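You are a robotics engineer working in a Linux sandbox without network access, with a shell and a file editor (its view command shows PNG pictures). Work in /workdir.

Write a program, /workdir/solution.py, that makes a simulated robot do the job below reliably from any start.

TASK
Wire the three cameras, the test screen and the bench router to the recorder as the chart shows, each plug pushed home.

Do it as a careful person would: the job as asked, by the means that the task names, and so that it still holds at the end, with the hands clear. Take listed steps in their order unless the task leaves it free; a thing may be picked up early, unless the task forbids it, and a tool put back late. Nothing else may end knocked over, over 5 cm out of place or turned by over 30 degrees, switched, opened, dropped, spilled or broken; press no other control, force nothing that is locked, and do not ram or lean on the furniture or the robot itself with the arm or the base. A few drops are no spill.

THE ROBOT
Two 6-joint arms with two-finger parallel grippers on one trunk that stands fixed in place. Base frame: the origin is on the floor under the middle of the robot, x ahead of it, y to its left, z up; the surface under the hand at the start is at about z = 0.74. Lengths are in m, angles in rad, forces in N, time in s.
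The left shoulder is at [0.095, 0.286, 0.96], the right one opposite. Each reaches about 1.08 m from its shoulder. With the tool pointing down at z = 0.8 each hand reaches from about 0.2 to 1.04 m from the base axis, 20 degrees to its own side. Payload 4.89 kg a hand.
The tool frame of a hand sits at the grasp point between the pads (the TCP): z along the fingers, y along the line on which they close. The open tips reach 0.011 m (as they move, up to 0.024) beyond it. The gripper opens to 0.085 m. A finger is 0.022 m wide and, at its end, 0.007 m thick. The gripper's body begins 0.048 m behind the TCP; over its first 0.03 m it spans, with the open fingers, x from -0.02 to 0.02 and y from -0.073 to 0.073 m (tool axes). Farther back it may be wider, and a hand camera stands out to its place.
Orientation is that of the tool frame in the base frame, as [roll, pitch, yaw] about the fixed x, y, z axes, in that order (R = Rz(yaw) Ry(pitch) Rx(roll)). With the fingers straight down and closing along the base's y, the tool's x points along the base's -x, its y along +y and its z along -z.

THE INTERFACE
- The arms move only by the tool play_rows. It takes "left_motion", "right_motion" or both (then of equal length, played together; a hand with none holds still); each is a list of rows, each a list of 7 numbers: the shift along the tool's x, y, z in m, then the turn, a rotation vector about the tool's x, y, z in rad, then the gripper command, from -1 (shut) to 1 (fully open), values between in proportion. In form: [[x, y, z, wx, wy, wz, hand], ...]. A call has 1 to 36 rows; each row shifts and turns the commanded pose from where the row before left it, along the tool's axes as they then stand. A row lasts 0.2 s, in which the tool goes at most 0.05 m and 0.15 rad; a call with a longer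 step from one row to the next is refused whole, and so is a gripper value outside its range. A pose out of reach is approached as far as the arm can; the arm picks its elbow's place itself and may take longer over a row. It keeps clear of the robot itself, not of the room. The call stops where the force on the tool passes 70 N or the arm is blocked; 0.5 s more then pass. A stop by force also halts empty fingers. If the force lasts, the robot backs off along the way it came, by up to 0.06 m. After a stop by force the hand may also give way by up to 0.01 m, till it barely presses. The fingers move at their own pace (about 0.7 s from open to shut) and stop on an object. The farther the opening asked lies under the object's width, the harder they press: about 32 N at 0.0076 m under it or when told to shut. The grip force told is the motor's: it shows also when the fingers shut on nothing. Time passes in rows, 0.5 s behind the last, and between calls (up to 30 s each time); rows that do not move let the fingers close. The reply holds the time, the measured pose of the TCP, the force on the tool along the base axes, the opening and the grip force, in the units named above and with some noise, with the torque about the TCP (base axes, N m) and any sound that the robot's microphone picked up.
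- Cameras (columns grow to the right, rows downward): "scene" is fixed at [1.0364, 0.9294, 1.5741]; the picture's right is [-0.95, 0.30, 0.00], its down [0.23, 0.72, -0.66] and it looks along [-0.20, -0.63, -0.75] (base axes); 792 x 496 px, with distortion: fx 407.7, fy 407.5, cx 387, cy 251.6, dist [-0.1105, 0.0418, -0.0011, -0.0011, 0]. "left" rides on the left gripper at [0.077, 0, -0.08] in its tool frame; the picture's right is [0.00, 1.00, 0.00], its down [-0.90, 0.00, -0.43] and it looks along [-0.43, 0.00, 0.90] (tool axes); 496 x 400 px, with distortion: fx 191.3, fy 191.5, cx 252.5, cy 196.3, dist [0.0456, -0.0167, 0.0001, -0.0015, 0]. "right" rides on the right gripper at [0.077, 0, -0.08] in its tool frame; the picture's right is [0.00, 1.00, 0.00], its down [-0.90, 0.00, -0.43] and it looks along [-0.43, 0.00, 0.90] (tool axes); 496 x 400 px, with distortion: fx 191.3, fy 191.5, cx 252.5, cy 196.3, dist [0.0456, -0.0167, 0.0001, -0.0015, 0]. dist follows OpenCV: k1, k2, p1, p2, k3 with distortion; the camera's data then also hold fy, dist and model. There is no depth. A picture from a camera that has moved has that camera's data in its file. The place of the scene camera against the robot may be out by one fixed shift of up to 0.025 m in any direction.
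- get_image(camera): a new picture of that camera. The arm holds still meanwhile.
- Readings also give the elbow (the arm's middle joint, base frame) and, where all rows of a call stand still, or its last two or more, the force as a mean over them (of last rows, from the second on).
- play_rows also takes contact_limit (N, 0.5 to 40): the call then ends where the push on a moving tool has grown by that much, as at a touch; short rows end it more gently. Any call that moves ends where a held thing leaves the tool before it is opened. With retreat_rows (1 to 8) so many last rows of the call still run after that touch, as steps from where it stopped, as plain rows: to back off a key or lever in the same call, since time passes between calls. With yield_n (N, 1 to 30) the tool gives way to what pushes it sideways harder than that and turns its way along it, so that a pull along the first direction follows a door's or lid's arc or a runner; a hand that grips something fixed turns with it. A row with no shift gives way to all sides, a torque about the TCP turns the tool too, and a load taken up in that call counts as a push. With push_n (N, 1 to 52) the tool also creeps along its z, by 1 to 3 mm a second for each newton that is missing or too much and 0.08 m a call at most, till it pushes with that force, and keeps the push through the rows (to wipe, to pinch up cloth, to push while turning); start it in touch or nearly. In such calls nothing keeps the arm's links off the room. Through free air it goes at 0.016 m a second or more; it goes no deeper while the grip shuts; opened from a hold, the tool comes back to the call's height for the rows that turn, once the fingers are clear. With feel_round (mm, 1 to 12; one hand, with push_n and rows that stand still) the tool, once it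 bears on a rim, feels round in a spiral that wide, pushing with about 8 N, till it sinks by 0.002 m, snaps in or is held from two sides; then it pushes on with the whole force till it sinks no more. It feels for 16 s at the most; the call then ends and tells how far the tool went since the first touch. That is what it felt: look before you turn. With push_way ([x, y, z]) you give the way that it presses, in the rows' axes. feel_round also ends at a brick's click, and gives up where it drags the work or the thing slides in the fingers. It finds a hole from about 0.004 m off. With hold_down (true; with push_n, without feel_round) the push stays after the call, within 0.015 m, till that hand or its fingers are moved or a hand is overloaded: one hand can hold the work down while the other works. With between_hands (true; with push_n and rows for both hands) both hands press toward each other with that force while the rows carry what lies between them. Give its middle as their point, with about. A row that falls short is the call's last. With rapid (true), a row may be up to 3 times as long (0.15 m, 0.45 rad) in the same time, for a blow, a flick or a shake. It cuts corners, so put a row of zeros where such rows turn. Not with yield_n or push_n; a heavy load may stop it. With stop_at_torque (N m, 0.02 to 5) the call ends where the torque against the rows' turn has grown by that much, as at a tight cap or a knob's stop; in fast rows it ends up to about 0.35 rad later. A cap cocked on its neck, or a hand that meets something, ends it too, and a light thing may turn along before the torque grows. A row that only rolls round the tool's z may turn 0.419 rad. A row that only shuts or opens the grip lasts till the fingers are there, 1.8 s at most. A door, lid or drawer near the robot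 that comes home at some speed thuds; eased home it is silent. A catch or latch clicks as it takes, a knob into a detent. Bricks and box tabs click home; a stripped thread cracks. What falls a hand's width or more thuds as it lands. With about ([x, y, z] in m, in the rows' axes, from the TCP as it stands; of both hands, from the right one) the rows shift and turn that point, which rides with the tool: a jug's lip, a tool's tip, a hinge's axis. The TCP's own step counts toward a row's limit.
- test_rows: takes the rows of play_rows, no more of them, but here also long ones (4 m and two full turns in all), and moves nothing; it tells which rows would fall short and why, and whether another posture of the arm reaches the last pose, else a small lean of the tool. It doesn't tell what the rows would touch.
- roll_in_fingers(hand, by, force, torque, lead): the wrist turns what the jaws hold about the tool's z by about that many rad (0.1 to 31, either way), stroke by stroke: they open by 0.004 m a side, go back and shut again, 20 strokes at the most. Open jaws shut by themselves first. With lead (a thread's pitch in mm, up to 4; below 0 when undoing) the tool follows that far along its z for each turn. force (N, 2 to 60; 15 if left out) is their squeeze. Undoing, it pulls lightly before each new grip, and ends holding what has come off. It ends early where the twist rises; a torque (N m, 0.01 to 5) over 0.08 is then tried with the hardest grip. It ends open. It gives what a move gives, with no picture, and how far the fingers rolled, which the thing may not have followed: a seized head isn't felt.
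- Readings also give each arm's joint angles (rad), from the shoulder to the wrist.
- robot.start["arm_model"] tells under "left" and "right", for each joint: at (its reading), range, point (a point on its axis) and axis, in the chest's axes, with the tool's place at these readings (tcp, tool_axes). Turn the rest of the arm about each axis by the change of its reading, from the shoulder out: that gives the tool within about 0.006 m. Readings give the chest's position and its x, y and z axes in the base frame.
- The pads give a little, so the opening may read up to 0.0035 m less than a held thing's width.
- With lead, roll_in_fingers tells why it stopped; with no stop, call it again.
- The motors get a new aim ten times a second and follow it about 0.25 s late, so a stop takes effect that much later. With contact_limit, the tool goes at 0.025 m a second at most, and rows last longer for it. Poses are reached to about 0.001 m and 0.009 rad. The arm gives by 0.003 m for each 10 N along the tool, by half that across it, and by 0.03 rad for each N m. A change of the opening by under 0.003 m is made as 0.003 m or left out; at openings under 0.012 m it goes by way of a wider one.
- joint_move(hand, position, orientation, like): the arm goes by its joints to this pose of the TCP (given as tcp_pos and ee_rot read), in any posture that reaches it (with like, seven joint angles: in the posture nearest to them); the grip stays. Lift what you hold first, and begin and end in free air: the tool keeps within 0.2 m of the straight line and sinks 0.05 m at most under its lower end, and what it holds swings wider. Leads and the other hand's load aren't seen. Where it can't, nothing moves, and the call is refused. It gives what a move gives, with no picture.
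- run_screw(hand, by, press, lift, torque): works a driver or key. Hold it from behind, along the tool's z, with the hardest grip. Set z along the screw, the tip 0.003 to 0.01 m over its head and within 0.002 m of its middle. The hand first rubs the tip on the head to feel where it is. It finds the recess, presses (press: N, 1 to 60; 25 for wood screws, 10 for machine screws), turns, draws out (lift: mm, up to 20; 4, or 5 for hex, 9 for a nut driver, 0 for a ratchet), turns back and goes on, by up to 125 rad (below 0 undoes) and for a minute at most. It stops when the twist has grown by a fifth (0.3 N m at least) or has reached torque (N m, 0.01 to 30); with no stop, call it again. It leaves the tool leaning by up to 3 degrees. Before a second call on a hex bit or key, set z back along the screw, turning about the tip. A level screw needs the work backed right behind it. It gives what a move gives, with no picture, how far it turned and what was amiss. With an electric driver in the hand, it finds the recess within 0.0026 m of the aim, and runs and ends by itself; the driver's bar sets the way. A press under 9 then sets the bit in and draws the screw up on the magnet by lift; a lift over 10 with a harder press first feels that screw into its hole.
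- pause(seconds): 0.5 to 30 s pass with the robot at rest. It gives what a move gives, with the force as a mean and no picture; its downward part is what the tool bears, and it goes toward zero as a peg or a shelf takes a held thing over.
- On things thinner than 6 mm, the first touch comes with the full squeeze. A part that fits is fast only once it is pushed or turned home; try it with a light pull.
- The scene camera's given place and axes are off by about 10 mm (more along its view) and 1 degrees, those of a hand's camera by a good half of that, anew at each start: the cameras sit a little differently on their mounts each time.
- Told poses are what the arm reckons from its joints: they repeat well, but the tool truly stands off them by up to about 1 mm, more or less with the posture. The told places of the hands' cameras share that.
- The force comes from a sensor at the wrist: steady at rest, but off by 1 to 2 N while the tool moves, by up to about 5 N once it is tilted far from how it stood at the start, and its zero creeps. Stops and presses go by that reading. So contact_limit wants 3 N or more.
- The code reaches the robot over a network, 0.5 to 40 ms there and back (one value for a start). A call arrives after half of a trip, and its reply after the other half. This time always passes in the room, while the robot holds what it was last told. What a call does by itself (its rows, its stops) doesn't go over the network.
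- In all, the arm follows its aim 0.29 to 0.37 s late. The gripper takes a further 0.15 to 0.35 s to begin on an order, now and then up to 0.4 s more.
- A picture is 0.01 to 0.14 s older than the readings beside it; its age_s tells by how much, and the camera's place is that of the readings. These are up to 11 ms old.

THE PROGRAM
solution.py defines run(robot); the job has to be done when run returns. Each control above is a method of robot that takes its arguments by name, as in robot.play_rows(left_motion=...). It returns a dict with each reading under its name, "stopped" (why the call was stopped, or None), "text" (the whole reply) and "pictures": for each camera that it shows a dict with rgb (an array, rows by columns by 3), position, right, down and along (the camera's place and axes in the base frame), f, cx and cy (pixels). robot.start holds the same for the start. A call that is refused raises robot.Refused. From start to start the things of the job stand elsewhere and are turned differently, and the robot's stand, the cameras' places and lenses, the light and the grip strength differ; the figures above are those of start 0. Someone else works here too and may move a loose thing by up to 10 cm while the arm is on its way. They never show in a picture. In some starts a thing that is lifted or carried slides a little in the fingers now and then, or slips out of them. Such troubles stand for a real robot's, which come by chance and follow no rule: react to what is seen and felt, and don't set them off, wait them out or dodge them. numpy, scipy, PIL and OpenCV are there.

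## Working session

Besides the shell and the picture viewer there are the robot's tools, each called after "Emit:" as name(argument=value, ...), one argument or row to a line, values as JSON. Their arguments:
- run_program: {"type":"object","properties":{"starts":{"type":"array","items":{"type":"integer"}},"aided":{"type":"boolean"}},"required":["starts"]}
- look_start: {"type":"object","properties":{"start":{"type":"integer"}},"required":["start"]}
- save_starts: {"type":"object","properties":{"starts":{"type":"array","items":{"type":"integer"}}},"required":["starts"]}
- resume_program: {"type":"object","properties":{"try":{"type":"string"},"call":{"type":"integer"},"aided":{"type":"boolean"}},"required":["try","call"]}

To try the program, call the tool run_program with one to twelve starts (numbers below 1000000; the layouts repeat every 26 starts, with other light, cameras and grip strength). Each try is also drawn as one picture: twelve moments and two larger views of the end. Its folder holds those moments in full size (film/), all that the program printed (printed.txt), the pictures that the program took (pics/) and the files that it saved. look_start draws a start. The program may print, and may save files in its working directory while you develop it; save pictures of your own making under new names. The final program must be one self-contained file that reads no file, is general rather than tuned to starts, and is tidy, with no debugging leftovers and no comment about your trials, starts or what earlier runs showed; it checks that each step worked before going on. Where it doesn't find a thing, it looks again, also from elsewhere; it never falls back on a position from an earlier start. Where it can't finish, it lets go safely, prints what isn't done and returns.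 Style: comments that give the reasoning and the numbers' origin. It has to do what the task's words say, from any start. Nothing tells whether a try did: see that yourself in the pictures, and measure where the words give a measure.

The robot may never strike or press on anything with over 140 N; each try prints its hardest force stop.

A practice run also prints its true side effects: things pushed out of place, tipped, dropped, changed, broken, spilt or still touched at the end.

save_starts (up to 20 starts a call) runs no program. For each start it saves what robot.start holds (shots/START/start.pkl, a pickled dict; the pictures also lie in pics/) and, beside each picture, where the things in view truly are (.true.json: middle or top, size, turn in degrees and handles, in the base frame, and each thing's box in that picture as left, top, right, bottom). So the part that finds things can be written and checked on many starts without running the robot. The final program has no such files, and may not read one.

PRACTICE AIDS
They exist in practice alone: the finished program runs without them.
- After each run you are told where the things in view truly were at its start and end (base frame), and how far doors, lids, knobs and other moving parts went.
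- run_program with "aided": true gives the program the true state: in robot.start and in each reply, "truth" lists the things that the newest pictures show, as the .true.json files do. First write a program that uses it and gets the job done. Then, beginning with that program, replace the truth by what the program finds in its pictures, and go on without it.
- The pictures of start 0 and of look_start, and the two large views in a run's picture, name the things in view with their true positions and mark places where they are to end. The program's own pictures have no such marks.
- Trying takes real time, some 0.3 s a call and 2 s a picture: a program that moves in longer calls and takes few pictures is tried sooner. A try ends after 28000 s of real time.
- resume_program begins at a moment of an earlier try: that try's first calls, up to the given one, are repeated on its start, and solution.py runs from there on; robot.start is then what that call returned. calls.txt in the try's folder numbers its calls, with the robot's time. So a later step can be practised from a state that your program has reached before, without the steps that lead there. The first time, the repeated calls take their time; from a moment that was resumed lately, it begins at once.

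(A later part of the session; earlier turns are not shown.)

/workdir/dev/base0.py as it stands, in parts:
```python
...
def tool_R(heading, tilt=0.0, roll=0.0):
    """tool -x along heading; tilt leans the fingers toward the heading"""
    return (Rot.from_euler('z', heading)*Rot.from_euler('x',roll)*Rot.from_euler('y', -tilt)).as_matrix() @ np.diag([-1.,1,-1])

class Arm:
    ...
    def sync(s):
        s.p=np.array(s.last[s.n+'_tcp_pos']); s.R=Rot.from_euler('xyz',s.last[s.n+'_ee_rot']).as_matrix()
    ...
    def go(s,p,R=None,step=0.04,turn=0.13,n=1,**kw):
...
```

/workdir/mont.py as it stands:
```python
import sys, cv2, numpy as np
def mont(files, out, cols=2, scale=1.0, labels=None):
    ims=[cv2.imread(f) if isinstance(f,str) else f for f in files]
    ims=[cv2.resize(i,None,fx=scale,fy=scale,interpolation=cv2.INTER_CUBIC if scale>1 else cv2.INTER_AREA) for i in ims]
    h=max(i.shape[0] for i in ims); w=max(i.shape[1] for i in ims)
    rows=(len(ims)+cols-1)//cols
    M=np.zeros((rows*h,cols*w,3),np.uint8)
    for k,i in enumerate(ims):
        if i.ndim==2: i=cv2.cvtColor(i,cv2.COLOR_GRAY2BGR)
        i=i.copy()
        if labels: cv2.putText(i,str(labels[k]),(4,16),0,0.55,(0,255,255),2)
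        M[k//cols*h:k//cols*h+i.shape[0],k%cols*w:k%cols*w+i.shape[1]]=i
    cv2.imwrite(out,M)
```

View /workdir/v/a.png

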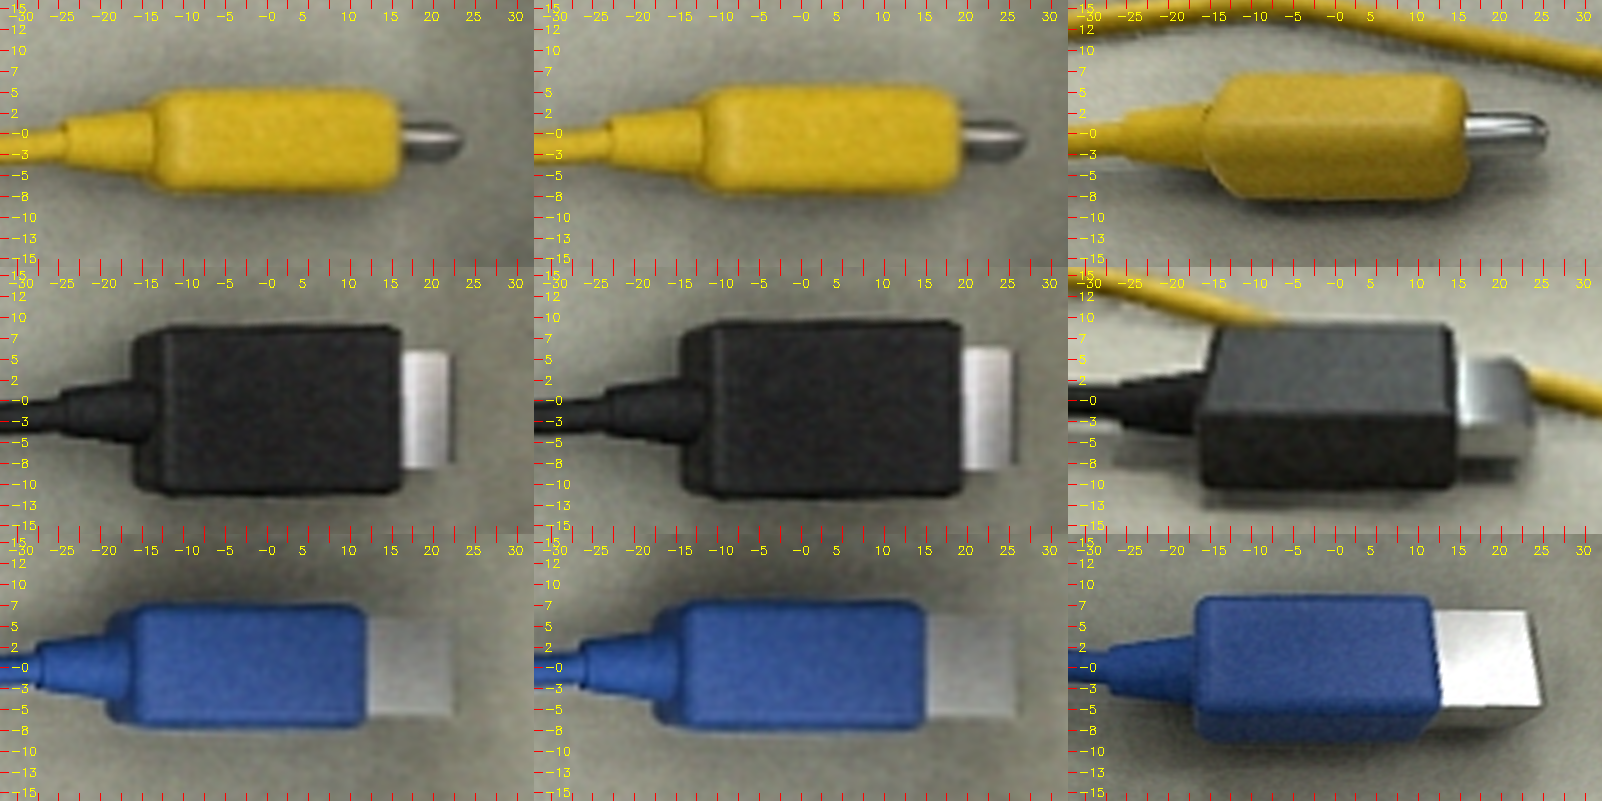

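View /workdir/v/b.png

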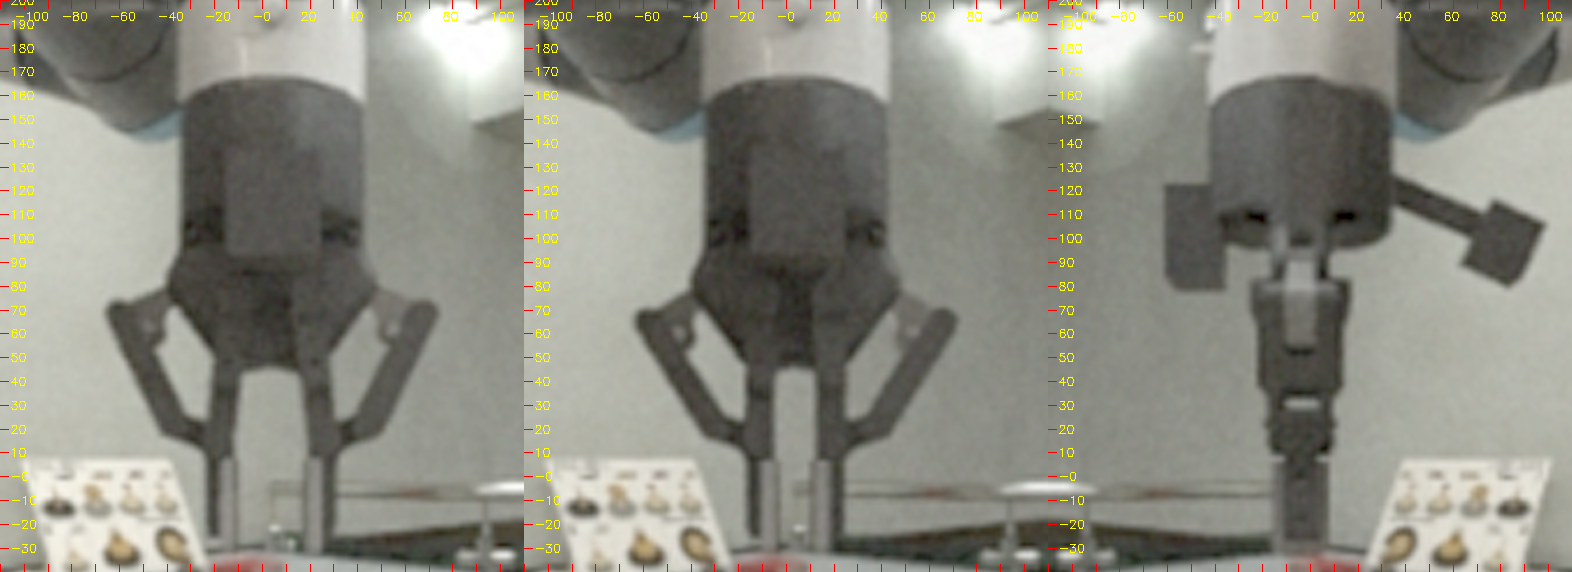

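```bash
cd /workdir; cat > dev/exp_common.py <<'E'
import sys
LOG=open('log.txt','w')
def log(*a):
    print(*a,file=LOG); LOG.flush()
np.set_printoptions(precision=4,suppress=True,linewidth=200)
d=np.radians
U=np.array([-1,-1,0])/2**.5; N=np.array([1,-1,0])/2**.5; Z=np.array([0,0,1.])
B=np.array([U,N,Z]); O=np.array([0.8918,0.2918,0.74])
SOCK=dict(lobby=-0.237,stairs=-0.157,gate=-0.077,c1=0,c2=0.042,c3=0.084,S=0.138,net=0.190,screen=0.298,router=0.418)
W=dict(yel=0.013,bla=0.021,blu=0.015); TIP=dict(yel=0.010,bla=0.009,blu=0.011); H=dict(yel=0.013,bla=0.012,blu=0.013)
class X:
    def __init__(s,robot):
        s.r=robot; s.L=Arm(robot,'left'); s.Rr=Arm(robot,'right'); s.shots=[]
    def shot(s,tag,c='left'):
        r=s.r.get_image(camera=c); s.shots.append((tag,c,r,{k:v for k,v in s.L.last.items() if k!='pictures'})); pickle.dump(s.shots,open('shots.pkl','wb')); return r
    def st(s,tag):
        r=s.L.last; p=np.array(r['left_tcp_pos'])
        extra=[l for l in r['text'].split('\n') if not l.startswith(('time','left_','right_','chest','left joints'))]
        log(tag,r['time'],'p',(B@(p-O)*1000).round(1),'err',(B@(p-s.L.p)*1000).round(1),'F',(B@r['left_wrist_force']).round(1),'T',(B@r['left_ft_torque']).round(2),'w',r['left_grip_width'],r['left_grasp_force'],extra)
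    def fine(s,p,R=None):
        L=s.L; R=L.R if R is None else R
        L.go(p,R,step=0.03)
        for k in range(2):
            L.sync()
            if np.linalg.norm(L.p-p)<0.0003: break
            L.go(p,R)
        L.p=np.array(p);L.R=R
    def open(s,w):
        s.L.grip=max(-1,w/0.0853*2-1); s.L.go(s.L.p,n=1)
    def plugs(s,cam='scene'):
        return [t for t in s.shot('look',cam)['truth'] if 'plug' in t['name']]
    def near(s,kind,p,cam='scene'):
        return min([t for t in s.plugs(cam) if t['name'][:3]==kind],key=lambda t:np.linalg.norm(np.array(t['centre'])[:len(p)]-p))
    def show(s,t):
        log('   truth',t['name'][:3],(B@(t['centre']-O)*1000).round(1),t['yaw']+90,t['tilt'],t['foot_top_z'],t['size'])
    def pick(s,t,tilt,clear=0.0015,back=0.010):
        L=s.L;k=t['name'][:3];h=(d(t['yaw']+90)+d(45)+np.pi)%(2*np.pi)-np.pi-d(45);A=np.array([np.cos(h),np.sin(h),0]);s.show(t)
        C=np.array(t['centre'])-A*(TIP[k]-0.01)/2; C[2]=0.74+H[k]/2
        R=tool_R(h,tilt); corner=C-back*A; corner[2]=0.74+clear
        p=corner-R@[0.011,0,0.024]
        L.go([*L.p[:2],max(L.p[2],0.92)]); L.go(L.p,tool_R(d(-45),tilt))
        L.grip=(W[k]+0.010)/0.0853*2-1
        L.go(p+0.14*Z,R); s.fine(p+0.03*Z,R); s.shot('above'); L.go(p,step=0.01); s.st('down'); s.shot('down')
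        s.open(0); s.st('shut'); s.shot('shut')
        s.tip=R.T@(C+A*(0.015+TIP[k])-p); s.k=k; s.tilt=tilt
        L.go(p+0.07*Z,step=0.02); s.st('lift'); s.show(s.near(k,L.p,'left'))
    def front(s,sock,off=(0,0),roll=0):
        L=s.L;R=tool_R(d(-45),s.tilt,roll); Q=O+(SOCK[sock]+off[0])*U+(0.04+off[1])*Z
        p=Q-R@s.tip; s.p0=p
        L.go(p-0.04*N+0.035*Z,R,step=0.025); s.fine(p-0.005*N,R); s.st('front'); s.show(s.near(s.k,L.p,'left'))
    def steps(s,lim=45):
        L=s.L
        L.go(s.p0-0.001*N)
        for i in range(26):
            L.go(L.p+0.001*N); s.st(f' step {i}')
            if -(N@L.last['left_wrist_force'])>lim or L.last['stopped']: break
        s.show(s.near(s.k,L.p,'left'))
    def leave(s):
        L=s.L; L.sync(); L.go(L.p); s.st('still')
        s.open(W[s.k]+0.008); s.st('opened'); L.sync(); L.go(L.p-0.08*L.R[:,2],step=0.02); s.st('left'); s.show(s.near(s.k,s.p0,'left'))
E
cat dev/base0.py dev/exp_common.py > solution.py; cat >> solution.py <<'E'
def run(robot):
    x=X(robot); x.Rr.go([0.30,-0.55,1.1])
    for k,p,sock in [('blu',(0.377,0.044),'router'),('blu',(0.7,0.33),'net'),('bla',(0.42,-0.03),'screen'),('bla',(0.75,0.28),'S'),('yel',(0.70,0.29),'c3'),('yel',(1.03,0.5),'stairs')]:
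        x.pick(x.near(k,np.array(p)),d(25 if k!='yel' else 35)); x.front(sock); x.steps(); x.leave()
    x.plugs()
E
```

```text
(no output)
```

Emit:
run_program(
  starts=[0],
  aided=true,
)

```text
start 0: the program ran to its end; ended at 260 s after 305 calls; force stops 1, the hardest at 97 N; side effects: none; picture: runs/005_start0/film.png
truly, at the start (base frame, m): yellow video lead middle [0.866, 0.404, 0.743]; yellow video plug middle [1.035, 0.509, 0.746], turned -57.0 degrees; yellow video plug middle [0.701, 0.29, 0.746], turned 124.0 degrees; yellow video lead middle [0.937, 0.508, 0.743]; yellow video plug middle [1.084, 0.644, 0.746], turned -47.0 degrees; yellow video plug middle [0.791, 0.372, 0.746], turned 133.0 degrees; yellow video lead middle [0.739, 0.235, 0.743]; yellow video plug middle [0.867, 0.387, 0.746], turned -39.0 degrees; yellow video plug middle [0.611, 0.082, 0.746], turned 141.0 degrees; black screen lead middle [0.568, 0.1, 0.743]; black screen plug middle [0.716, 0.234, 0.746], turned -48.0 degrees; black screen plug middle [0.421, -0.034, 0.746], turned 132.0 degrees; blue network lead middle [0.523, 0.184, 0.743]; blue network plug middle [0.669, 0.324, 0.746], turned -46.0 degrees; blue network plug middle [0.377, 0.044, 0.746], turned 134.0 degrees
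truly, at the end (base frame, m): yellow video lead middle [0.769, 0.373, 0.775]; yellow video plug middle [0.887, 0.425, 0.747], turned -103.0 degrees; yellow video plug middle [0.822, 0.244, 0.781], turned -134.0 degrees; yellow video lead middle [0.937, 0.508, 0.743]; yellow video plug middle [1.084, 0.644, 0.746], turned -47.0 degrees; yellow video plug middle [0.791, 0.372, 0.746], turned 133.0 degrees; yellow video lead middle [0.741, 0.233, 0.743]; yellow video plug middle [0.867, 0.388, 0.746], turned -39.0 degrees; yellow video plug middle [0.611, 0.081, 0.746], turned 140.0 degrees; black screen lead middle [0.771, 0.229, 0.798]; black screen plug middle [0.785, 0.207, 0.781], turned -139.0 degrees; black screen plug middle [0.668, 0.135, 0.76], turned -108.0 degrees; blue network lead middle [0.61, 0.156, 0.76]; blue network plug middle [0.75, 0.167, 0.78], turned -135.0 degrees; blue network plug middle [0.589, 0.006, 0.78], turned -135.0 degrees; wiring chart middle [1.171, 0.157, 0.873], turned -141.0 degrees
STOP stopped in row 4 (left hand): the force on the tool passed its limit at 97 N (the readings are from after the stop); the commanded pose is now the measured one
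```

```bash
cd /workdir; R=$(ls -d runs/* | tail -1); echo $R; cut -c1-170 $R/log.txt | head -75
```

```text
runs/005_start0
   truth blu [ 539.2 -188.8    6. ] 224.0 90 [0.74, 0.753] [0.015, 0.013, 0.051]
down 12.4 p [ 529.1 -188.2   27.6] err [ 0.5  0.4 -0.3] F [1.1 0.1 0.2] T [0.01 0.13 0.02] w 0.0251 0.1 []
shut 13.6 p [ 529.  -188.3   27.6] err [ 0.4  0.3 -0.3] F [ 0.9  0.4 -0.1] T [-0.02  0.09  0.01] w 0.0149 32.5 []
lift 15.0 p [ 528.8 -188.7   98.1] err [ 0.2 -0.   0.2] F [ 0.6 -0.1 -0.5] T [-0.    0.03  0.02] w 0.0149 32.0 []
   truth blu [ 539.2 -188.8   77. ] 224.0 90 [0.811, 0.824] [0.015, 0.013, 0.051]
front 20.7 p [418.2 -40.9  61.2] err [ 0.2  0.3 -0.2] F [ 0.8  0.7 -0.4] T [-0.08  0.14  0.09] w 0.0151 31.6 []
   truth blu [417.6 -29.   41. ] -45.0 90 [0.774, 0.787] [0.015, 0.013, 0.051]
 step 0 22.3 p [417.8 -35.8  61.7] err [-0.2  0.4  0.3] F [1.1 0.5 0. ] T [-0.08  0.16  0.11] w 0.0151 31.6 []
 step 1 23.1 p [417.4 -34.9  61.4] err [-0.6  0.3 -0. ] F [ 0.7  0.8 -1.2] T [-0.11  0.11  0.08] w 0.0151 31.9 []
 step 2 23.9 p [417.7 -34.3  61.2] err [-0.3 -0.1 -0.2] F [ 0.5 -0.5 -2.7] T [-0.17  0.16  0.1 ] w 0.0151 31.3 []
 step 3 24.7 p [417.5 -34.   61.3] err [-0.5 -0.8 -0.1] F [ 2.  -1.6 -3.2] T [-0.23  0.15  0.06] w 0.0151 32.0 []
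 step 4 25.5 p [417.7 -33.3  61.1] err [-0.3 -1.1 -0.3] F [ 0.2 -2.9 -2.7] T [-0.26  0.15  0.1 ] w 0.0151 30.9 []
 step 5 26.3 p [417.3 -32.1  61.2] err [-0.7 -0.9 -0.2] F [ 0.8 -3.3 -3. ] T [-0.31  0.11  0.07] w 0.0151 31.9 []
 step 6 27.0 p [417.5 -31.1  61.3] err [-0.5 -0.9 -0.1] F [ 1.1 -2.5 -3.4] T [-0.28  0.11  0.05] w 0.0151 32.0 []
 step 7 27.8 p [417.5 -30.8  61.4] err [-0.5 -1.7 -0. ] F [ 0.2 -3.7 -3.3] T [-0.32  0.09  0.07] w 0.0149 31.9 []
 step 8 28.6 p [417.3 -29.9  61.2] err [-0.7 -1.7 -0.2] F [ 0.9 -4.7 -3.1] T [-0.24  0.08  0.04] w 0.0149 31.8 []
 step 9 29.4 p [417.3 -29.6  61.3] err [-0.7 -2.4 -0.1] F [-0.7 -8.1 -2.2] T [-0.33  0.07  0.08] w 0.0149 31.8 []
 step 10 30.2 p [417.2 -28.7  61.1] err [-0.8 -2.5 -0.3] F [ 0.7 -9.2 -1.5] T [-0.4   0.12  0.07] w 0.0149 32.0 []
 step 11 31.0 p [417.2 -28.6  61.2] err [-0.8 -3.4 -0.2] F [  0.8 -11.7  -1.7] T [-0.4   0.13  0.09] w 0.0149 31.7 []
 step 12 31.8 p [417.1 -27.4  61.2] err [-0.9 -3.2 -0.2] F [  1.6 -10.   -2.5] T [-0.35  0.13  0.05] w 0.0149 31.9 []
 step 13 32.5 p [417.5 -25.6  61.1] err [-0.5 -2.4 -0.3] F [ 1.1 -9.6 -0.8] T [-0.25  0.17  0.09] w 0.0149 32.1 []
 step 14 33.3 p [417.5 -25.6  61.1] err [-0.5 -3.4 -0.3] F [  0.8 -11.1  -1.1] T [-0.36  0.15  0.09] w 0.0149 31.4 []
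 step 15 34.1 p [417.4 -25.5  61.2] err [-0.6 -4.4 -0.2] F [  2.  -14.   -0.8] T [-0.38  0.16  0.07] w 0.0149 32.3 []
 step 16 34.9 p [417.6 -25.5  61.3] err [-0.4 -5.3 -0.1] F [  0.4 -15.2  -0.8] T [-0.42  0.2   0.13] w 0.0149 31.7 []
 step 17 35.7 p [417.3 -23.6  61.3] err [-0.7 -4.4 -0.1] F [  0.7 -12.9  -1.4] T [-0.38  0.13  0.06] w 0.0149 31.5 ['heard: snap']
 step 18 36.5 p [417.3 -23.1  61.3] err [-0.7 -4.9 -0.1] F [ -0.3 -15.7  -0.5] T [-0.39  0.18  0.05] w 0.0149 31.7 []
 step 19 37.2 p [417.3 -23.1  61.3] err [-0.7 -5.9 -0.1] F [  0.4 -19.    0. ] T [-0.36  0.13  0.  ] w 0.0149 31.9 []
 step 20 38.0 p [417.3 -23.1  61.3] err [-0.7 -6.9 -0.1] F [ -0.2 -23.4   0.2] T [-0.34  0.17  0.01] w 0.0149 32.4 []
 step 21 38.8 p [417.2 -23.1  61.4] err [-0.8 -7.9 -0. ] F [  0.3 -26.2   0.6] T [-0.35  0.1  -0.02] w 0.0149 31.7 []
 step 22 39.6 p [417.3 -23.   61.4] err [-0.7 -8.8 -0. ] F [ -0.4 -30.3   1.5] T [-0.46  0.12 -0.01] w 0.0149 31.3 []
 step 23 40.4 p [417.2 -22.9  61.5] err [-0.8 -9.7  0.1] F [  1.1 -33.7   1.8] T [-0.46  0.15 -0.01] w 0.0149 32.0 []
 step 24 41.2 p [417.2 -22.9  61.6] err [ -0.8 -10.7   0.2] F [  0.8 -33.3   1.7] T [-0.51  0.13  0.  ] w 0.0149 31.6 []
 step 25 42.0 p [417.2 -22.6  61.5] err [ -0.8 -11.5   0.1] F [ -0.3 -36.9   2.3] T [-0.64  0.13  0.  ] w 0.0149 32.4 []
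   truth blu [416.9 -11.3  40. ] -45.0 89 [0.773, 0.787] [0.015, 0.013, 0.051]
still 42.8 p [417.3 -22.6  61.5] err [0.1 0.1 0. ] F [ -0.1 -36.8   2.1] T [-0.65  0.16  0.01] w 0.0149 31.5 []
opened 44.6 p [417.1 -22.6  61.6] err [-0.1  0.1  0.1] F [1.1 0.6 0.1] T [-0.11  0.18  0.1 ] w 0.0227 0.1 []
left 46.0 p [417.7 -45.9 135. ] err [0.2 8.7 0.1] F [ 1.2  1.1 -0.5] T [-0.1   0.21  0.11] w 0.0227 0.0 []
   truth blu [416.9 -11.3  40. ] -45.0 89 [0.773, 0.787] [0.015, 0.013, 0.051]
   truth blu [ 122.8 -179.6    6. ] 31.0 90 [0.74, 0.753] [0.015, 0.013, 0.051]
down 55.0 p [ 133.1 -182.2   28.2] err [ 0.  -0.   0.3] F [ 0.7  0.  -0.2] T [-0.02  0.13  0.05] w 0.0259 0.2 []
shut 56.4 p [ 133.1 -182.2   28.3] err [ 0.  -0.   0.4] F [0.6 0.4 0. ] T [-0.09  0.12  0.07] w 0.0151 31.9 []
lift 57.8 p [ 133.3 -182.2   98.1] err [ 0.2 -0.   0.2] F [ 0.2  0.2 -1.1] T [-0.03  0.13  0.03] w 0.0151 32.1 []
   truth blu [ 122.8 -179.6   76. ] 30.0 90 [0.81, 0.823] [0.015, 0.013, 0.051]
front 63.3 p [189.6 -41.5  61.2] err [-0.4 -0.3 -0.2] F [ 1.4  0.6 -0.1] T [-0.09  0.22  0.13] w 0.0149 32.0 []
   truth blu [189.9 -30.4  39. ] -45.0 90 [0.773, 0.786] [0.015, 0.013, 0.051]
 step 0 64.9 p [189.7 -36.7  61.2] err [-0.3 -0.5 -0.2] F [1.2 0.2 0. ] T [-0.06  0.18  0.12] w 0.0149 32.2 []
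 step 1 65.7 p [189.4 -35.9  62.2] err [-0.6 -0.7  0.8] F [ 0.8  0.4 -0.3] T [-0.05  0.13  0.09] w 0.0149 31.5 []
 step 2 66.5 p [189.8 -34.4  62.2] err [-0.2 -0.2  0.8] F [ 0.9  1.2 -0.4] T [-0.15  0.15  0.09] w 0.0149 31.7 []
 step 3 67.3 p [189.2 -33.7  61.9] err [-0.8 -0.6  0.5] F [ 1.1 -0.6 -0.3] T [-0.03  0.11  0.07] w 0.0149 31.8 []
 step 4 68.1 p [189.8 -33.4  61.9] err [-0.2 -1.2  0.5] F [-0.2 -0.4 -0.8] T [-0.07  0.23  0.17] w 0.0149 31.6 []
 step 5 68.8 p [189.7 -33.   61.9] err [-0.3 -1.8  0.5] F [-0.4 -3.4 -0.7] T [-0.06  0.19  0.15] w 0.0149 32.0 []
 step 6 69.6 p [189.6 -31.8  62. ] err [-0.4 -1.6  0.6] F [ 0.4 -3.7 -0.1] T [-0.16  0.13  0.1 ] w 0.0149 31.9 []
 step 7 70.4 p [189.6 -30.5  62.1] err [-0.4 -1.4  0.7] F [ 0.3 -2.8 -0.5] T [-0.14  0.08  0.08] w 0.0149 31.9 []
 step 8 71.2 p [189.7 -30.3  62.1] err [-0.3 -2.2  0.7] F [-0.7 -4.2 -0.4] T [-0.13  0.09  0.1 ] w 0.0149 32.5 []
 step 9 72.0 p [189.6 -29.2  62.2] err [-0.4 -2.   0.8] F [ 0.1 -4.5  0.2] T [-0.08  0.1   0.07] w 0.0149 31.7 []
 step 10 72.8 p [189.6 -29.1  62.2] err [-0.4 -2.9  0.8] F [ 0.1 -6.5  0.7] T [-0.2   0.08  0.08] w 0.0149 32.1 []
 step 11 73.6 p [189.7 -28.2  62.2] err [-0.3 -3.   0.8] F [-0.8 -7.8  1.1] T [-0.26  0.13  0.09] w 0.0149 31.9 []
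 step 12 74.3 p [189.7 -28.2  62.2] err [-0.3 -4.   0.8] F [ -0.8 -10.7   1.7] T [-0.23  0.13  0.11] w 0.0149 31.8 []
 step 13 75.1 p [189.5 -27.3  62.2] err [-0.5 -4.1  0.8] F [-0.2 -9.5  1.4] T [-0.19  0.09  0.07] w 0.0149 31.4 []
 step 14 75.9 p [189.5 -27.2  62.3] err [-0.5 -5.   0.9] F [  0.6 -13.4   2. ] T [-0.23  0.13  0.08] w 0.0149 32.1 []
 step 15 76.7 p [189.5 -27.2  62.3] err [-0.5 -6.   0.9] F [  0.4 -13.1   2.2] T [-0.27  0.1   0.06] w 0.0149 31.9 []
 step 16 77.5 p [189.7 -25.2  62.4] err [-0.3 -5.1  1. ] F [ -0.9 -11.7   1.4] T [-0.29  0.13  0.11] w 0.0149 32.1 []
 step 17 78.3 p [189.7 -23.3  62.3] err [-0.3 -4.1  0.9] F [-0.1 -8.8  1.3] T [-0.26  0.08  0.08] w 0.0149 31.8 ['heard: snap']
 step 18 79.1 p [189.8 -22.8  62.3] err [-0.2 -4.6  0.9] F [ -1.  -10.3   1.3] T [-0.23  0.11  0.08] w 0.0149 31.4 []
 step 19 79.8 p [189.7 -22.7  62.4] err [-0.3 -5.5  1. ] F [  0.8 -13.6   2.4] T [-0.38  0.11  0.08] w 0.0149 32.3 []
 step 20 80.6 p [189.7 -22.6  62.5] err [-0.3 -6.4  1.1] F [  0.4 -17.9   2.5] T [-0.41  0.13  0.06] w 0.0149 31.5 []
 step 21 81.4 p [189.3 -22.4  62.4] err [-0.7 -7.2  1. ] F [  1.6 -21.6   2.5] T [-0.31  0.11  0.03] w 0.0149 31.8 []
 step 22 82.2 p [189.3 -22.4  62.4] err [-0.7 -8.2  1. ] F [  0.6 -25.7   3.1] T [-0.35  0.08  0.  ] w 0.0149 32.1 []
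 step 23 83.0 p [189.3 -22.4  62.4] err [-0.7 -9.2  1. ] F [  0.9 -25.5   3.2] T [-0.37  0.09  0.02] w 0.0149 31.7 []
 step 24 83.8 p [189.3 -22.4  62.4] err [ -0.7 -10.2   1. ] F [  1.9 -28.5   3.6] T [-0.36  0.08  0.02] w 0.0149 32.2 []
 step 25 84.5 p [189.3 -22.3  62.4] err [ -0.7 -11.1   1. ] F [  1.2 -31.6   4.1] T [-0.47  0.09  0.02] w 0.0149 32.1 []
   truth blu [189.2 -11.3  40. ] -45.0 89 [0.773, 0.787] [0.015, 0.013, 0.051]
still 85.4 p [189.3 -22.3  62.4] err [0. 0. 0.] F [  0.8 -31.7   4. ] T [-0.46  0.08 -0.01] w 0.0149 32.4 []
opened 87.4 p [189.3 -22.3  62.4] err [0. 0. 0.] F [ 0.5  0.8 -0.7] T [-0.06  0.08  0.05] w 0.0227 0.0 []
left 88.8 p [190.1 -45.7 134.4] err [ 0.7  8.6 -1.3] F [ 0.9  0.9 -0.5] T [-0.1   0.17  0.07] w 0.0227 0.1 []
```

```bash
cd /workdir; R=runs/005_start0; tail -n +76 $R/log.txt | awk '!/step/ || /heard/ || ($2%3==1)' | cut -c1-150 | sed 's/  */ /g'
```

```text
 truth blu [189.2 -11.3 40. ] -45.0 89 [0.773, 0.787] [0.015, 0.013, 0.051]
 truth bla [ 563.3 -102.5 6. ] 222.0 90 [0.74, 0.752] [0.021, 0.012, 0.049]
down 98.1 p [ 554. -101.9 28.2] err [0.4 0.1 0.3] F [0.8 0.1 0.7] T [-0.01 0.09 0.02] w 0.0308 0.0 []
shut 99.5 p [ 553.9 -101.8 28.3] err [0.3 0.2 0.4] F [0.9 0.6 1.1] T [-0.06 0.12 -0.01] w 0.0208 31.5 []
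lift 101.0 p [ 553.9 -101.6 98.6] err [0.3 0.4 0.7] F [ 0.8 -0.1 -0.5] T [0.03 0.06 0.03] w 0.0208 31.9 []
 truth bla [ 562.6 -101.8 77. ] 222.0 90 [0.811, 0.823] [0.021, 0.012, 0.049]
front 106.7 p [298.4 -39.6 61.4] err [ 0.4 -0.4 -0.5] F [ 0.6 1.5 -0.1] T [-0.19 0.12 0.1 ] w 0.0213 31.9 []
 truth bla [298.1 -29.7 39. ] -45.0 90 [0.773, 0.786] [0.021, 0.012, 0.049]
 step 1 109.1 p [298. -33.5 61.8] err [-0. -0.3 -0.1] F [1.2 0.1 0.6] T [-0.09 0.13 0.09] w 0.0213 31.9 []
 step 4 111.4 p [297.8 -32. 61.9] err [-0.2 -1.9 -0. ] F [ 1.2 -5.6 0.3] T [-0.11 0.16 0.1 ] w 0.0213 32.0 []
 step 7 113.8 p [297.4 -31.3 62.2] err [-0.6 -4.1 0.3] F [ 0.8 -11.1 0.9] T [-0.23 0.16 0.1 ] w 0.0213 31.8 []
 step 10 116.1 p [297.3 -29.6 62.3] err [-0.7 -5.5 0.4] F [ 0.5 -15.9 1.5] T [-0.35 0.17 0.12] w 0.0213 31.9 []
 step 13 118.5 p [297.4 -28.3 62.4] err [-0.6 -7.1 0.5] F [ 1. -22.8 2.4] T [-0.45 0.18 0.1 ] w 0.0213 32.1 []
 step 14 119.3 p [297.1 -24.5 62.1] err [-0.9 -4.3 0.2] F [ 1.3 -13.2 1.2] T [-0.35 0.13 0.12] w 0.0213 31.6 ['heard: snap']
 step 16 120.8 p [297.3 -24.5 62.1] err [-0.7 -6.3 0.2] F [ 1.6 -19. 1.9] T [-0.26 0.12 0.1 ] w 0.0213 32.3 []
 step 19 123.2 p [297.2 -24.4 62.2] err [-0.8 -9.2 0.3] F [ 1.6 -25.7 3.5] T [-0.33 0.11 0.07] w 0.0213 32.5 []
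 step 22 125.6 p [297.1 -23.8 62.1] err [ -0.9 -11.6 0.2] F [ 1.1 -35.6 4.6] T [-0.66 0.09 0.01] w 0.0208 31.7 []
 step 25 127.9 p [297.1 -21.8 61.9] err [ -0.9 -12.6 -0. ] F [ 2.6 -37.5 5. ] T [-0.85 0.11 0. ] w 0.0208 32.0 []
 truth bla [297.4 -14.8 40. ] -45.0 90 [0.774, 0.786] [0.021, 0.012, 0.049]
still 128.7 p [297.1 -21.8 61.9] err [0. 0. 0.] F [ 2.4 -37.8 4.7] T [-0.78 0.09 0. ] w 0.0208 31.9 []
opened 130.8 p [297.1 -21.7 62. ] err [-0.1 0.1 0.1] F [ 0.6 0.5 -0.5] T [-0.03 0.1 0.09] w 0.0289 0.1 []
left 132.1 p [297.9 -44.1 134.6] err [ 0.9 9.2 -0.9] F [ 0.8 1.6 -0.6] T [-0.13 0.15 0.09] w 0.0289 0.1 []
 truth bla [297.4 -14.8 40. ] -45.0 90 [0.774, 0.786] [0.021, 0.012, 0.049]
 truth bla [119.2 -95.5 6. ] 2.0 90 [0.74, 0.752] [0.021, 0.012, 0.049]
down 139.5 p [ 126.3 -102.1 28.1] err [-0. -0. 0.2] F [0.9 0.5 0.1] T [-0.12 0.18 0.11] w 0.0321 0.1 []
shut 140.9 p [ 126.4 -102. 28.1] err [0.1 0. 0.2] F [1.1 0.7 0.1] T [-0.07 0.18 0.1 ] w 0.0208 31.9 []
lift 142.4 p [ 126.6 -102.4 97.8] err [ 0.3 -0.3 -0.1] F [ 0.7 0.4 -1.5] T [-0.02 0.22 0.08] w 0.0208 31.8 []
 truth bla [119.2 -95.5 76. ] 2.0 90 [0.81, 0.822] [0.021, 0.012, 0.049]
front 146.9 p [138. -39.5 62.3] err [ 0. -0.3 0.4] F [ 1.1 1.2 -0.7] T [-0.13 0.16 0.1 ] w 0.0213 31.7 []
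 truth bla [137.6 -29. 40. ] -45.0 90 [0.774, 0.787] [0.021, 0.012, 0.049]
 step 1 149.3 p [138.1 -33.3 61.7] err [ 0.1 -0.1 -0.2] F [ 0.1 -1.3 -1.7] T [-0.13 0.16 0.11] w 0.0213 31.9 []
 step 4 151.7 p [137.7 -32. 62. ] err [-0.3 -1.9 0.1] F [ 0.8 -6.2 -0.1] T [-0.24 0.13 0.06] w 0.0213 32.0 []
 step 7 154.0 p [137.6 -31.3 62.3] err [-0.4 -4.1 0.4] F [ 0.8 -11.7 0.4] T [-0.28 0.19 0.11] w 0.0213 32.3 []
 step 10 156.4 p [137.4 -29.2 62.3] err [-0.6 -5. 0.4] F [ 0.8 -16.7 1. ] T [-0.33 0.18 0.1 ] w 0.0213 32.0 []
 step 13 158.7 p [137.5 -25. 62.1] err [-0.5 -3.8 0.2] F [ -1.4 -12. 0.6] T [-0.28 0.18 0.15] w 0.0213 32.2 ['heard: snap']
 step 16 161.1 p [137.5 -24.5 62.1] err [-0.5 -6.4 0.2] F [ -1.5 -20.3 1.5] T [-0.31 0.18 0.14] w 0.0213 32.1 []
 step 19 163.4 p [137.5 -24.4 62.3] err [-0.5 -9.2 0.4] F [ 1. -30.4 2.1] T [-0.43 0.15 0.14] w 0.0208 32.2 []
 step 22 165.8 p [137.4 -24.3 62.2] err [ -0.6 -12.1 0.3] F [ 1.6 -36.4 3. ] T [-0.62 0.08 0.1 ] w 0.0208 32.2 []
 step 25 168.2 p [137.5 -22.2 61.9] err [ -0.5 -13. -0. ] F [ 1.2 -39. 0.9] T [-0.76 0.09 0.09] w 0.0208 31.8 []
 truth bla [137.6 -14.8 40. ] -45.0 90 [0.774, 0.786] [0.021, 0.012, 0.049]
still 169.0 p [137.5 -22.1 61.9] err [0. 0.1 0. ] F [ 1.2 -38.5 1.6] T [-0.81 0.11 0.1 ] w 0.0208 32.1 []
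opened 171.0 p [137.5 -22.1 62. ] err [0. 0.1 0.1] F [ 0.5 0.5 -0.3] T [-0.06 0.07 0.06] w 0.0289 0.1 []
left 172.4 p [137.9 -42.9 134.4] err [ 0.4 10.3 -1.3] F [ 0.7 1.4 -0.8] T [-0.16 0.14 0.09] w 0.0289 0.0 []
 truth bla [137.6 -14.8 40. ] -45.0 90 [0.774, 0.786] [0.021, 0.012, 0.049]
 truth yel [ 134.8 -137.9 6. ] 212.0 90 [0.74, 0.753] [0.013, 0.013, 0.05]
down 182.3 p [ 119.9 -134.4 28.4] err [-0.5 0.2 0.9] F [0.5 1.2 2.6] T [0.18 0.06 0.1 ] w 0.0232 1.1 []
shut 183.6 p [ 119.9 -135.1 28.8] err [-0.5 -0.6 1.3] F [ 0.7 -1.6 5.4] T [0.08 0.08 0.03] w 0.0132 32.0 []
lift 185.0 p [ 119.9 -134.8 97.7] err [-0.5 -0.3 0.2] F [ 0.8 -0.2 0.4] T [0.02 0.13 0.01] w 0.0132 31.6 []
 truth yel [ 136.9 -138.6 76. ] 212.0 91 [0.809, 0.823] [0.013, 0.013, 0.05]
front 190.9 p [ 83.8 -45.9 60.8] err [-0.2 -1.1 -0.2] F [1.3 1.1 0.2] T [-0.23 0.16 0.1 ] w 0.0127 31.8 []
 truth yel [ 83.9 -27.6 39. ] -46.0 91 [0.772, 0.786] [0.013, 0.013, 0.05]
 step 1 193.3 p [ 83.4 -40.4 61.4] err [-0.6 -1.7 0.4] F [-0.4 -1.1 1.5] T [-0.09 0.22 0.23] w 0.0127 31.9 []
 step 4 195.7 p [ 83.4 -38.3 61.5] err [-0.6 -2.5 0.5] F [ 1.3 -5.2 2.4] T [-0.13 0.14 0.12] w 0.0127 31.9 []
 step 7 198.0 p [ 83.4 -34.6 61.3] err [-0.6 -1.9 0.3] F [ 0.7 -3.5 1.7] T [-0.14 0.16 0.15] w 0.0127 31.2 []
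 step 10 200.4 p [ 83. -33.5 61.5] err [-1. -3.8 0.5] F [ 2.6 -9. 3.3] T [-0.2 0.13 0.09] w 0.0127 31.6 []
 step 12 202.0 p [ 83.2 -32. 61.2] err [-0.8 -4.2 0.2] F [ 1.4 -8.8 3.7] T [-0.23 0.11 0.09] w 0.0127 31.7 ['heard: snap']
 step 13 202.8 p [ 83.3 -31. 61.3] err [-0.7 -4.2 0.3] F [ 1.6 -9.1 3.6] T [-0.18 0.13 0.1 ] w 0.0127 31.5 []
 step 16 205.1 p [ 83.3 -30.5 61.5] err [-0.7 -6.8 0.5] F [ 2.8 -16. 4.1] T [-0.33 0.09 0.08] w 0.0127 31.8 []
 step 19 207.5 p [ 83.3 -30.4 61.7] err [-0.7 -9.7 0.7] F [ 3.4 -27.3 4.9] T [-0.43 0.09 0.05] w 0.0127 31.7 []
 step 22 209.8 p [ 83.2 -30.2 61.9] err [ -0.8 -12.4 0.9] F [ 4.3 -33.7 7.6] T [-0.66 0.05 0.06] w 0.0127 32.3 []
 step 25 212.2 p [ 83.3 -29. 61.6] err [ -0.7 -14.2 0.6] F [ 5.3 -39.8 5.5] T [-0.83 0.08 0.07] w 0.0127 31.5 []
 truth yel [ 83.2 -14.1 40. ] -45.0 90 [0.773, 0.786] [0.013, 0.013, 0.05]
still 213.0 p [ 83.3 -28.8 61.6] err [0. 0.1 0. ] F [ 4.9 -39.6 5.5] T [-0.84 0.08 0.06] w 0.0127 32.3 []
opened 215.0 p [ 83.2 -28.9 61.6] err [-0.1 0.1 0. ] F [ 0.8 0.8 -1. ] T [-0.08 0.17 0.12] w 0.0208 0.1 []
left 216.4 p [ 84.3 -60.8 124.1] err [ 1.4 12.2 -4.3] F [ 3.6 0.4 -5.7] T [-0.22 0.23 0.08] w 0.0213 1.3 []
 truth yel [ 83.2 -15.6 42. ] -44.0 85 [0.773, 0.791] [0.013, 0.013, 0.05]
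 truth yel [-237.2 -55.9 6. ] 27.0 90 [0.74, 0.753] [0.013, 0.013, 0.05]
down 226.0 p [-223. -60.4 28.1] err [0.1 0. 0.6] F [0.6 0.6 0.1] T [-0.08 0.12 0.08] w 0.0224 0.1 ['stops so far: 1, the hardest at 97 N']
shut 227.2 p [-223.1 -60.3 28. ] err [0. 0.1 0.5] F [ 0.3 0.7 -0.5] T [-0.09 0.12 0.09] w 0.0 22.3 ['stops so far: 1, the hardest at 97 N']
lift 228.6 p [-223.1 -60.2 97.6] err [0. 0.2 0.1] F [ 0.8 0.4 -0.8] T [-0.04 0.2 0.08] w 0.0 22.9 ['stops so far: 1, the hardest at 97 N']
 truth yel [-90.8 -97.6 7. ] -13.0 90 [0.74, 0.754] [0.013, 0.013, 0.05]
front 233.8 p [-157.3 -44.6 60.8] err [-0.3 0.1 -0.2] F [ 1. 1.3 -0.7] T [-0.12 0.19 0.13] w 0.0 23.2 ['stops so far: 1, the hardest at 97 N']
 truth yel [-90.8 -97.6 7. ] -13.0 90 [0.74, 0.754] [0.013, 0.013, 0.05]
 step 1 236.2 p [-157.6 -38.8 61.1] err [-0.6 -0.1 0.1] F [ 1. 0.4 -0.4] T [-0.03 0.16 0.12] w 0.0 23.1 ['stops so far: 1, the hardest at 97 N
 step 4 238.5 p [-157.3 -35.1 61. ] err [-0.3 0.7 0. ] F [ 1.4 1.7 -0.4] T [-0.18 0.23 0.16] w 0.0 22.7 ['stops so far: 1, the hardest at 97 N
 step 7 240.9 p [-156.9 -33. 61. ] err [ 0.1 -0.3 0. ] F [ 0.8 0.9 -0.1] T [-0.12 0.15 0.11] w 0.0 22.7 ['stops so far: 1, the hardest at 97 N
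 step 10 243.2 p [-157.7 -29.7 60.9] err [-0.7 0.1 -0.1] F [ 1.1 1.2 -0.7] T [-0.08 0.17 0.14] w 0.0 23.3 ['stops so far: 1, the hardest at 97 
 step 13 245.6 p [-158. -26.6 60.6] err [-1. 0.2 -0.4] F [ 1.3 0.8 -0.3] T [-0.08 0.23 0.16] w 0.0 22.7 ['stops so far: 1, the hardest at 97 
 step 16 247.9 p [-157.3 -22.8 60.8] err [-0.3 0.9 -0.2] F [ 1.3 1. -0.9] T [-0.06 0.23 0.15] w 0.0 22.3 ['stops so far: 1, the hardest at 97 
 step 19 250.3 p [-157.8 -21.8 60.6] err [-0.8 -1. -0.4] F [ 1. -1.8 -0.7] T [-0.11 0.22 0.16] w 0.0 23.0 ['stops so far: 1, the hardest at 97 
 step 22 252.8 p [-157.9 -21.7 60.6] err [-0.9 -4. -0.4] F [ 3.7 -9.1 1.2] T [-0.18 0.18 0.11] w 0.0 23.4 ['stops so far: 1, the hardest at 97 
 step 25 255.2 p [-158. -21.6 60.7] err [-1. -6.9 -0.3] F [ 5.7 -18.5 1.6] T [-0.28 0.17 0.04] w 0.0 22.8 ['stops so far: 1, the hardest at 
 truth yel [-90.8 -97.6 7. ] -13.0 90 [0.74, 0.754] [0.013, 0.013, 0.05]
still 256.0 p [-158. -21.6 60.7] err [0. 0. 0.] F [ 5.7 -19. 1.7] T [-0.3 0.18 0.06] w 0.0 22.8 ['stops so far: 1, the hardest at 97 N']
opened 258.0 p [-157.7 -21.9 61.2] err [ 0.3 -0.3 0.5] F [ 1.1 1.1 -0.8] T [-0.11 0.19 0.14] w 0.0208 0.0 ['stops so far: 1, the hardest at 97 
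left 259.6 p [-157.5 -60.2 126.2] err [ 0.3 6.3 -1.4] F [ 1. 1.4 -1. ] T [-0.09 0.19 0.13] w 0.0208 0.1 ['stops so far: 1, the hardest at 97 N'
 truth yel [-90.8 -97.6 7. ] -13.0 90 [0.74, 0.754] [0.013, 0.013, 0.05]
```

```bash
cd /workdir; python3 -c "
from mont import *
import pickle
S=pickle.load(open('runs/005_start0/shots.pkl','rb'))
sc=[i for i,s in enumerate(S) if s[1]=='scene']; print(sc)
mont([S[i][2]['pictures']['scene']['rgb'][130:450,260:530,::-1] for i in sc[1:]],'v/a.png',3,1.8,sc[1:])
s=[3,4,5,6,7,19,21,22,27,35,37,38]
mont([S[i][2]['pictures']['left']['rgb'][::-1,::-1,::-1][90:260,150:340] for i in s],'v/b.png',4,2.1,s)
"
```

```text
[0, 8, 16, 24, 32, 40, 48]
```

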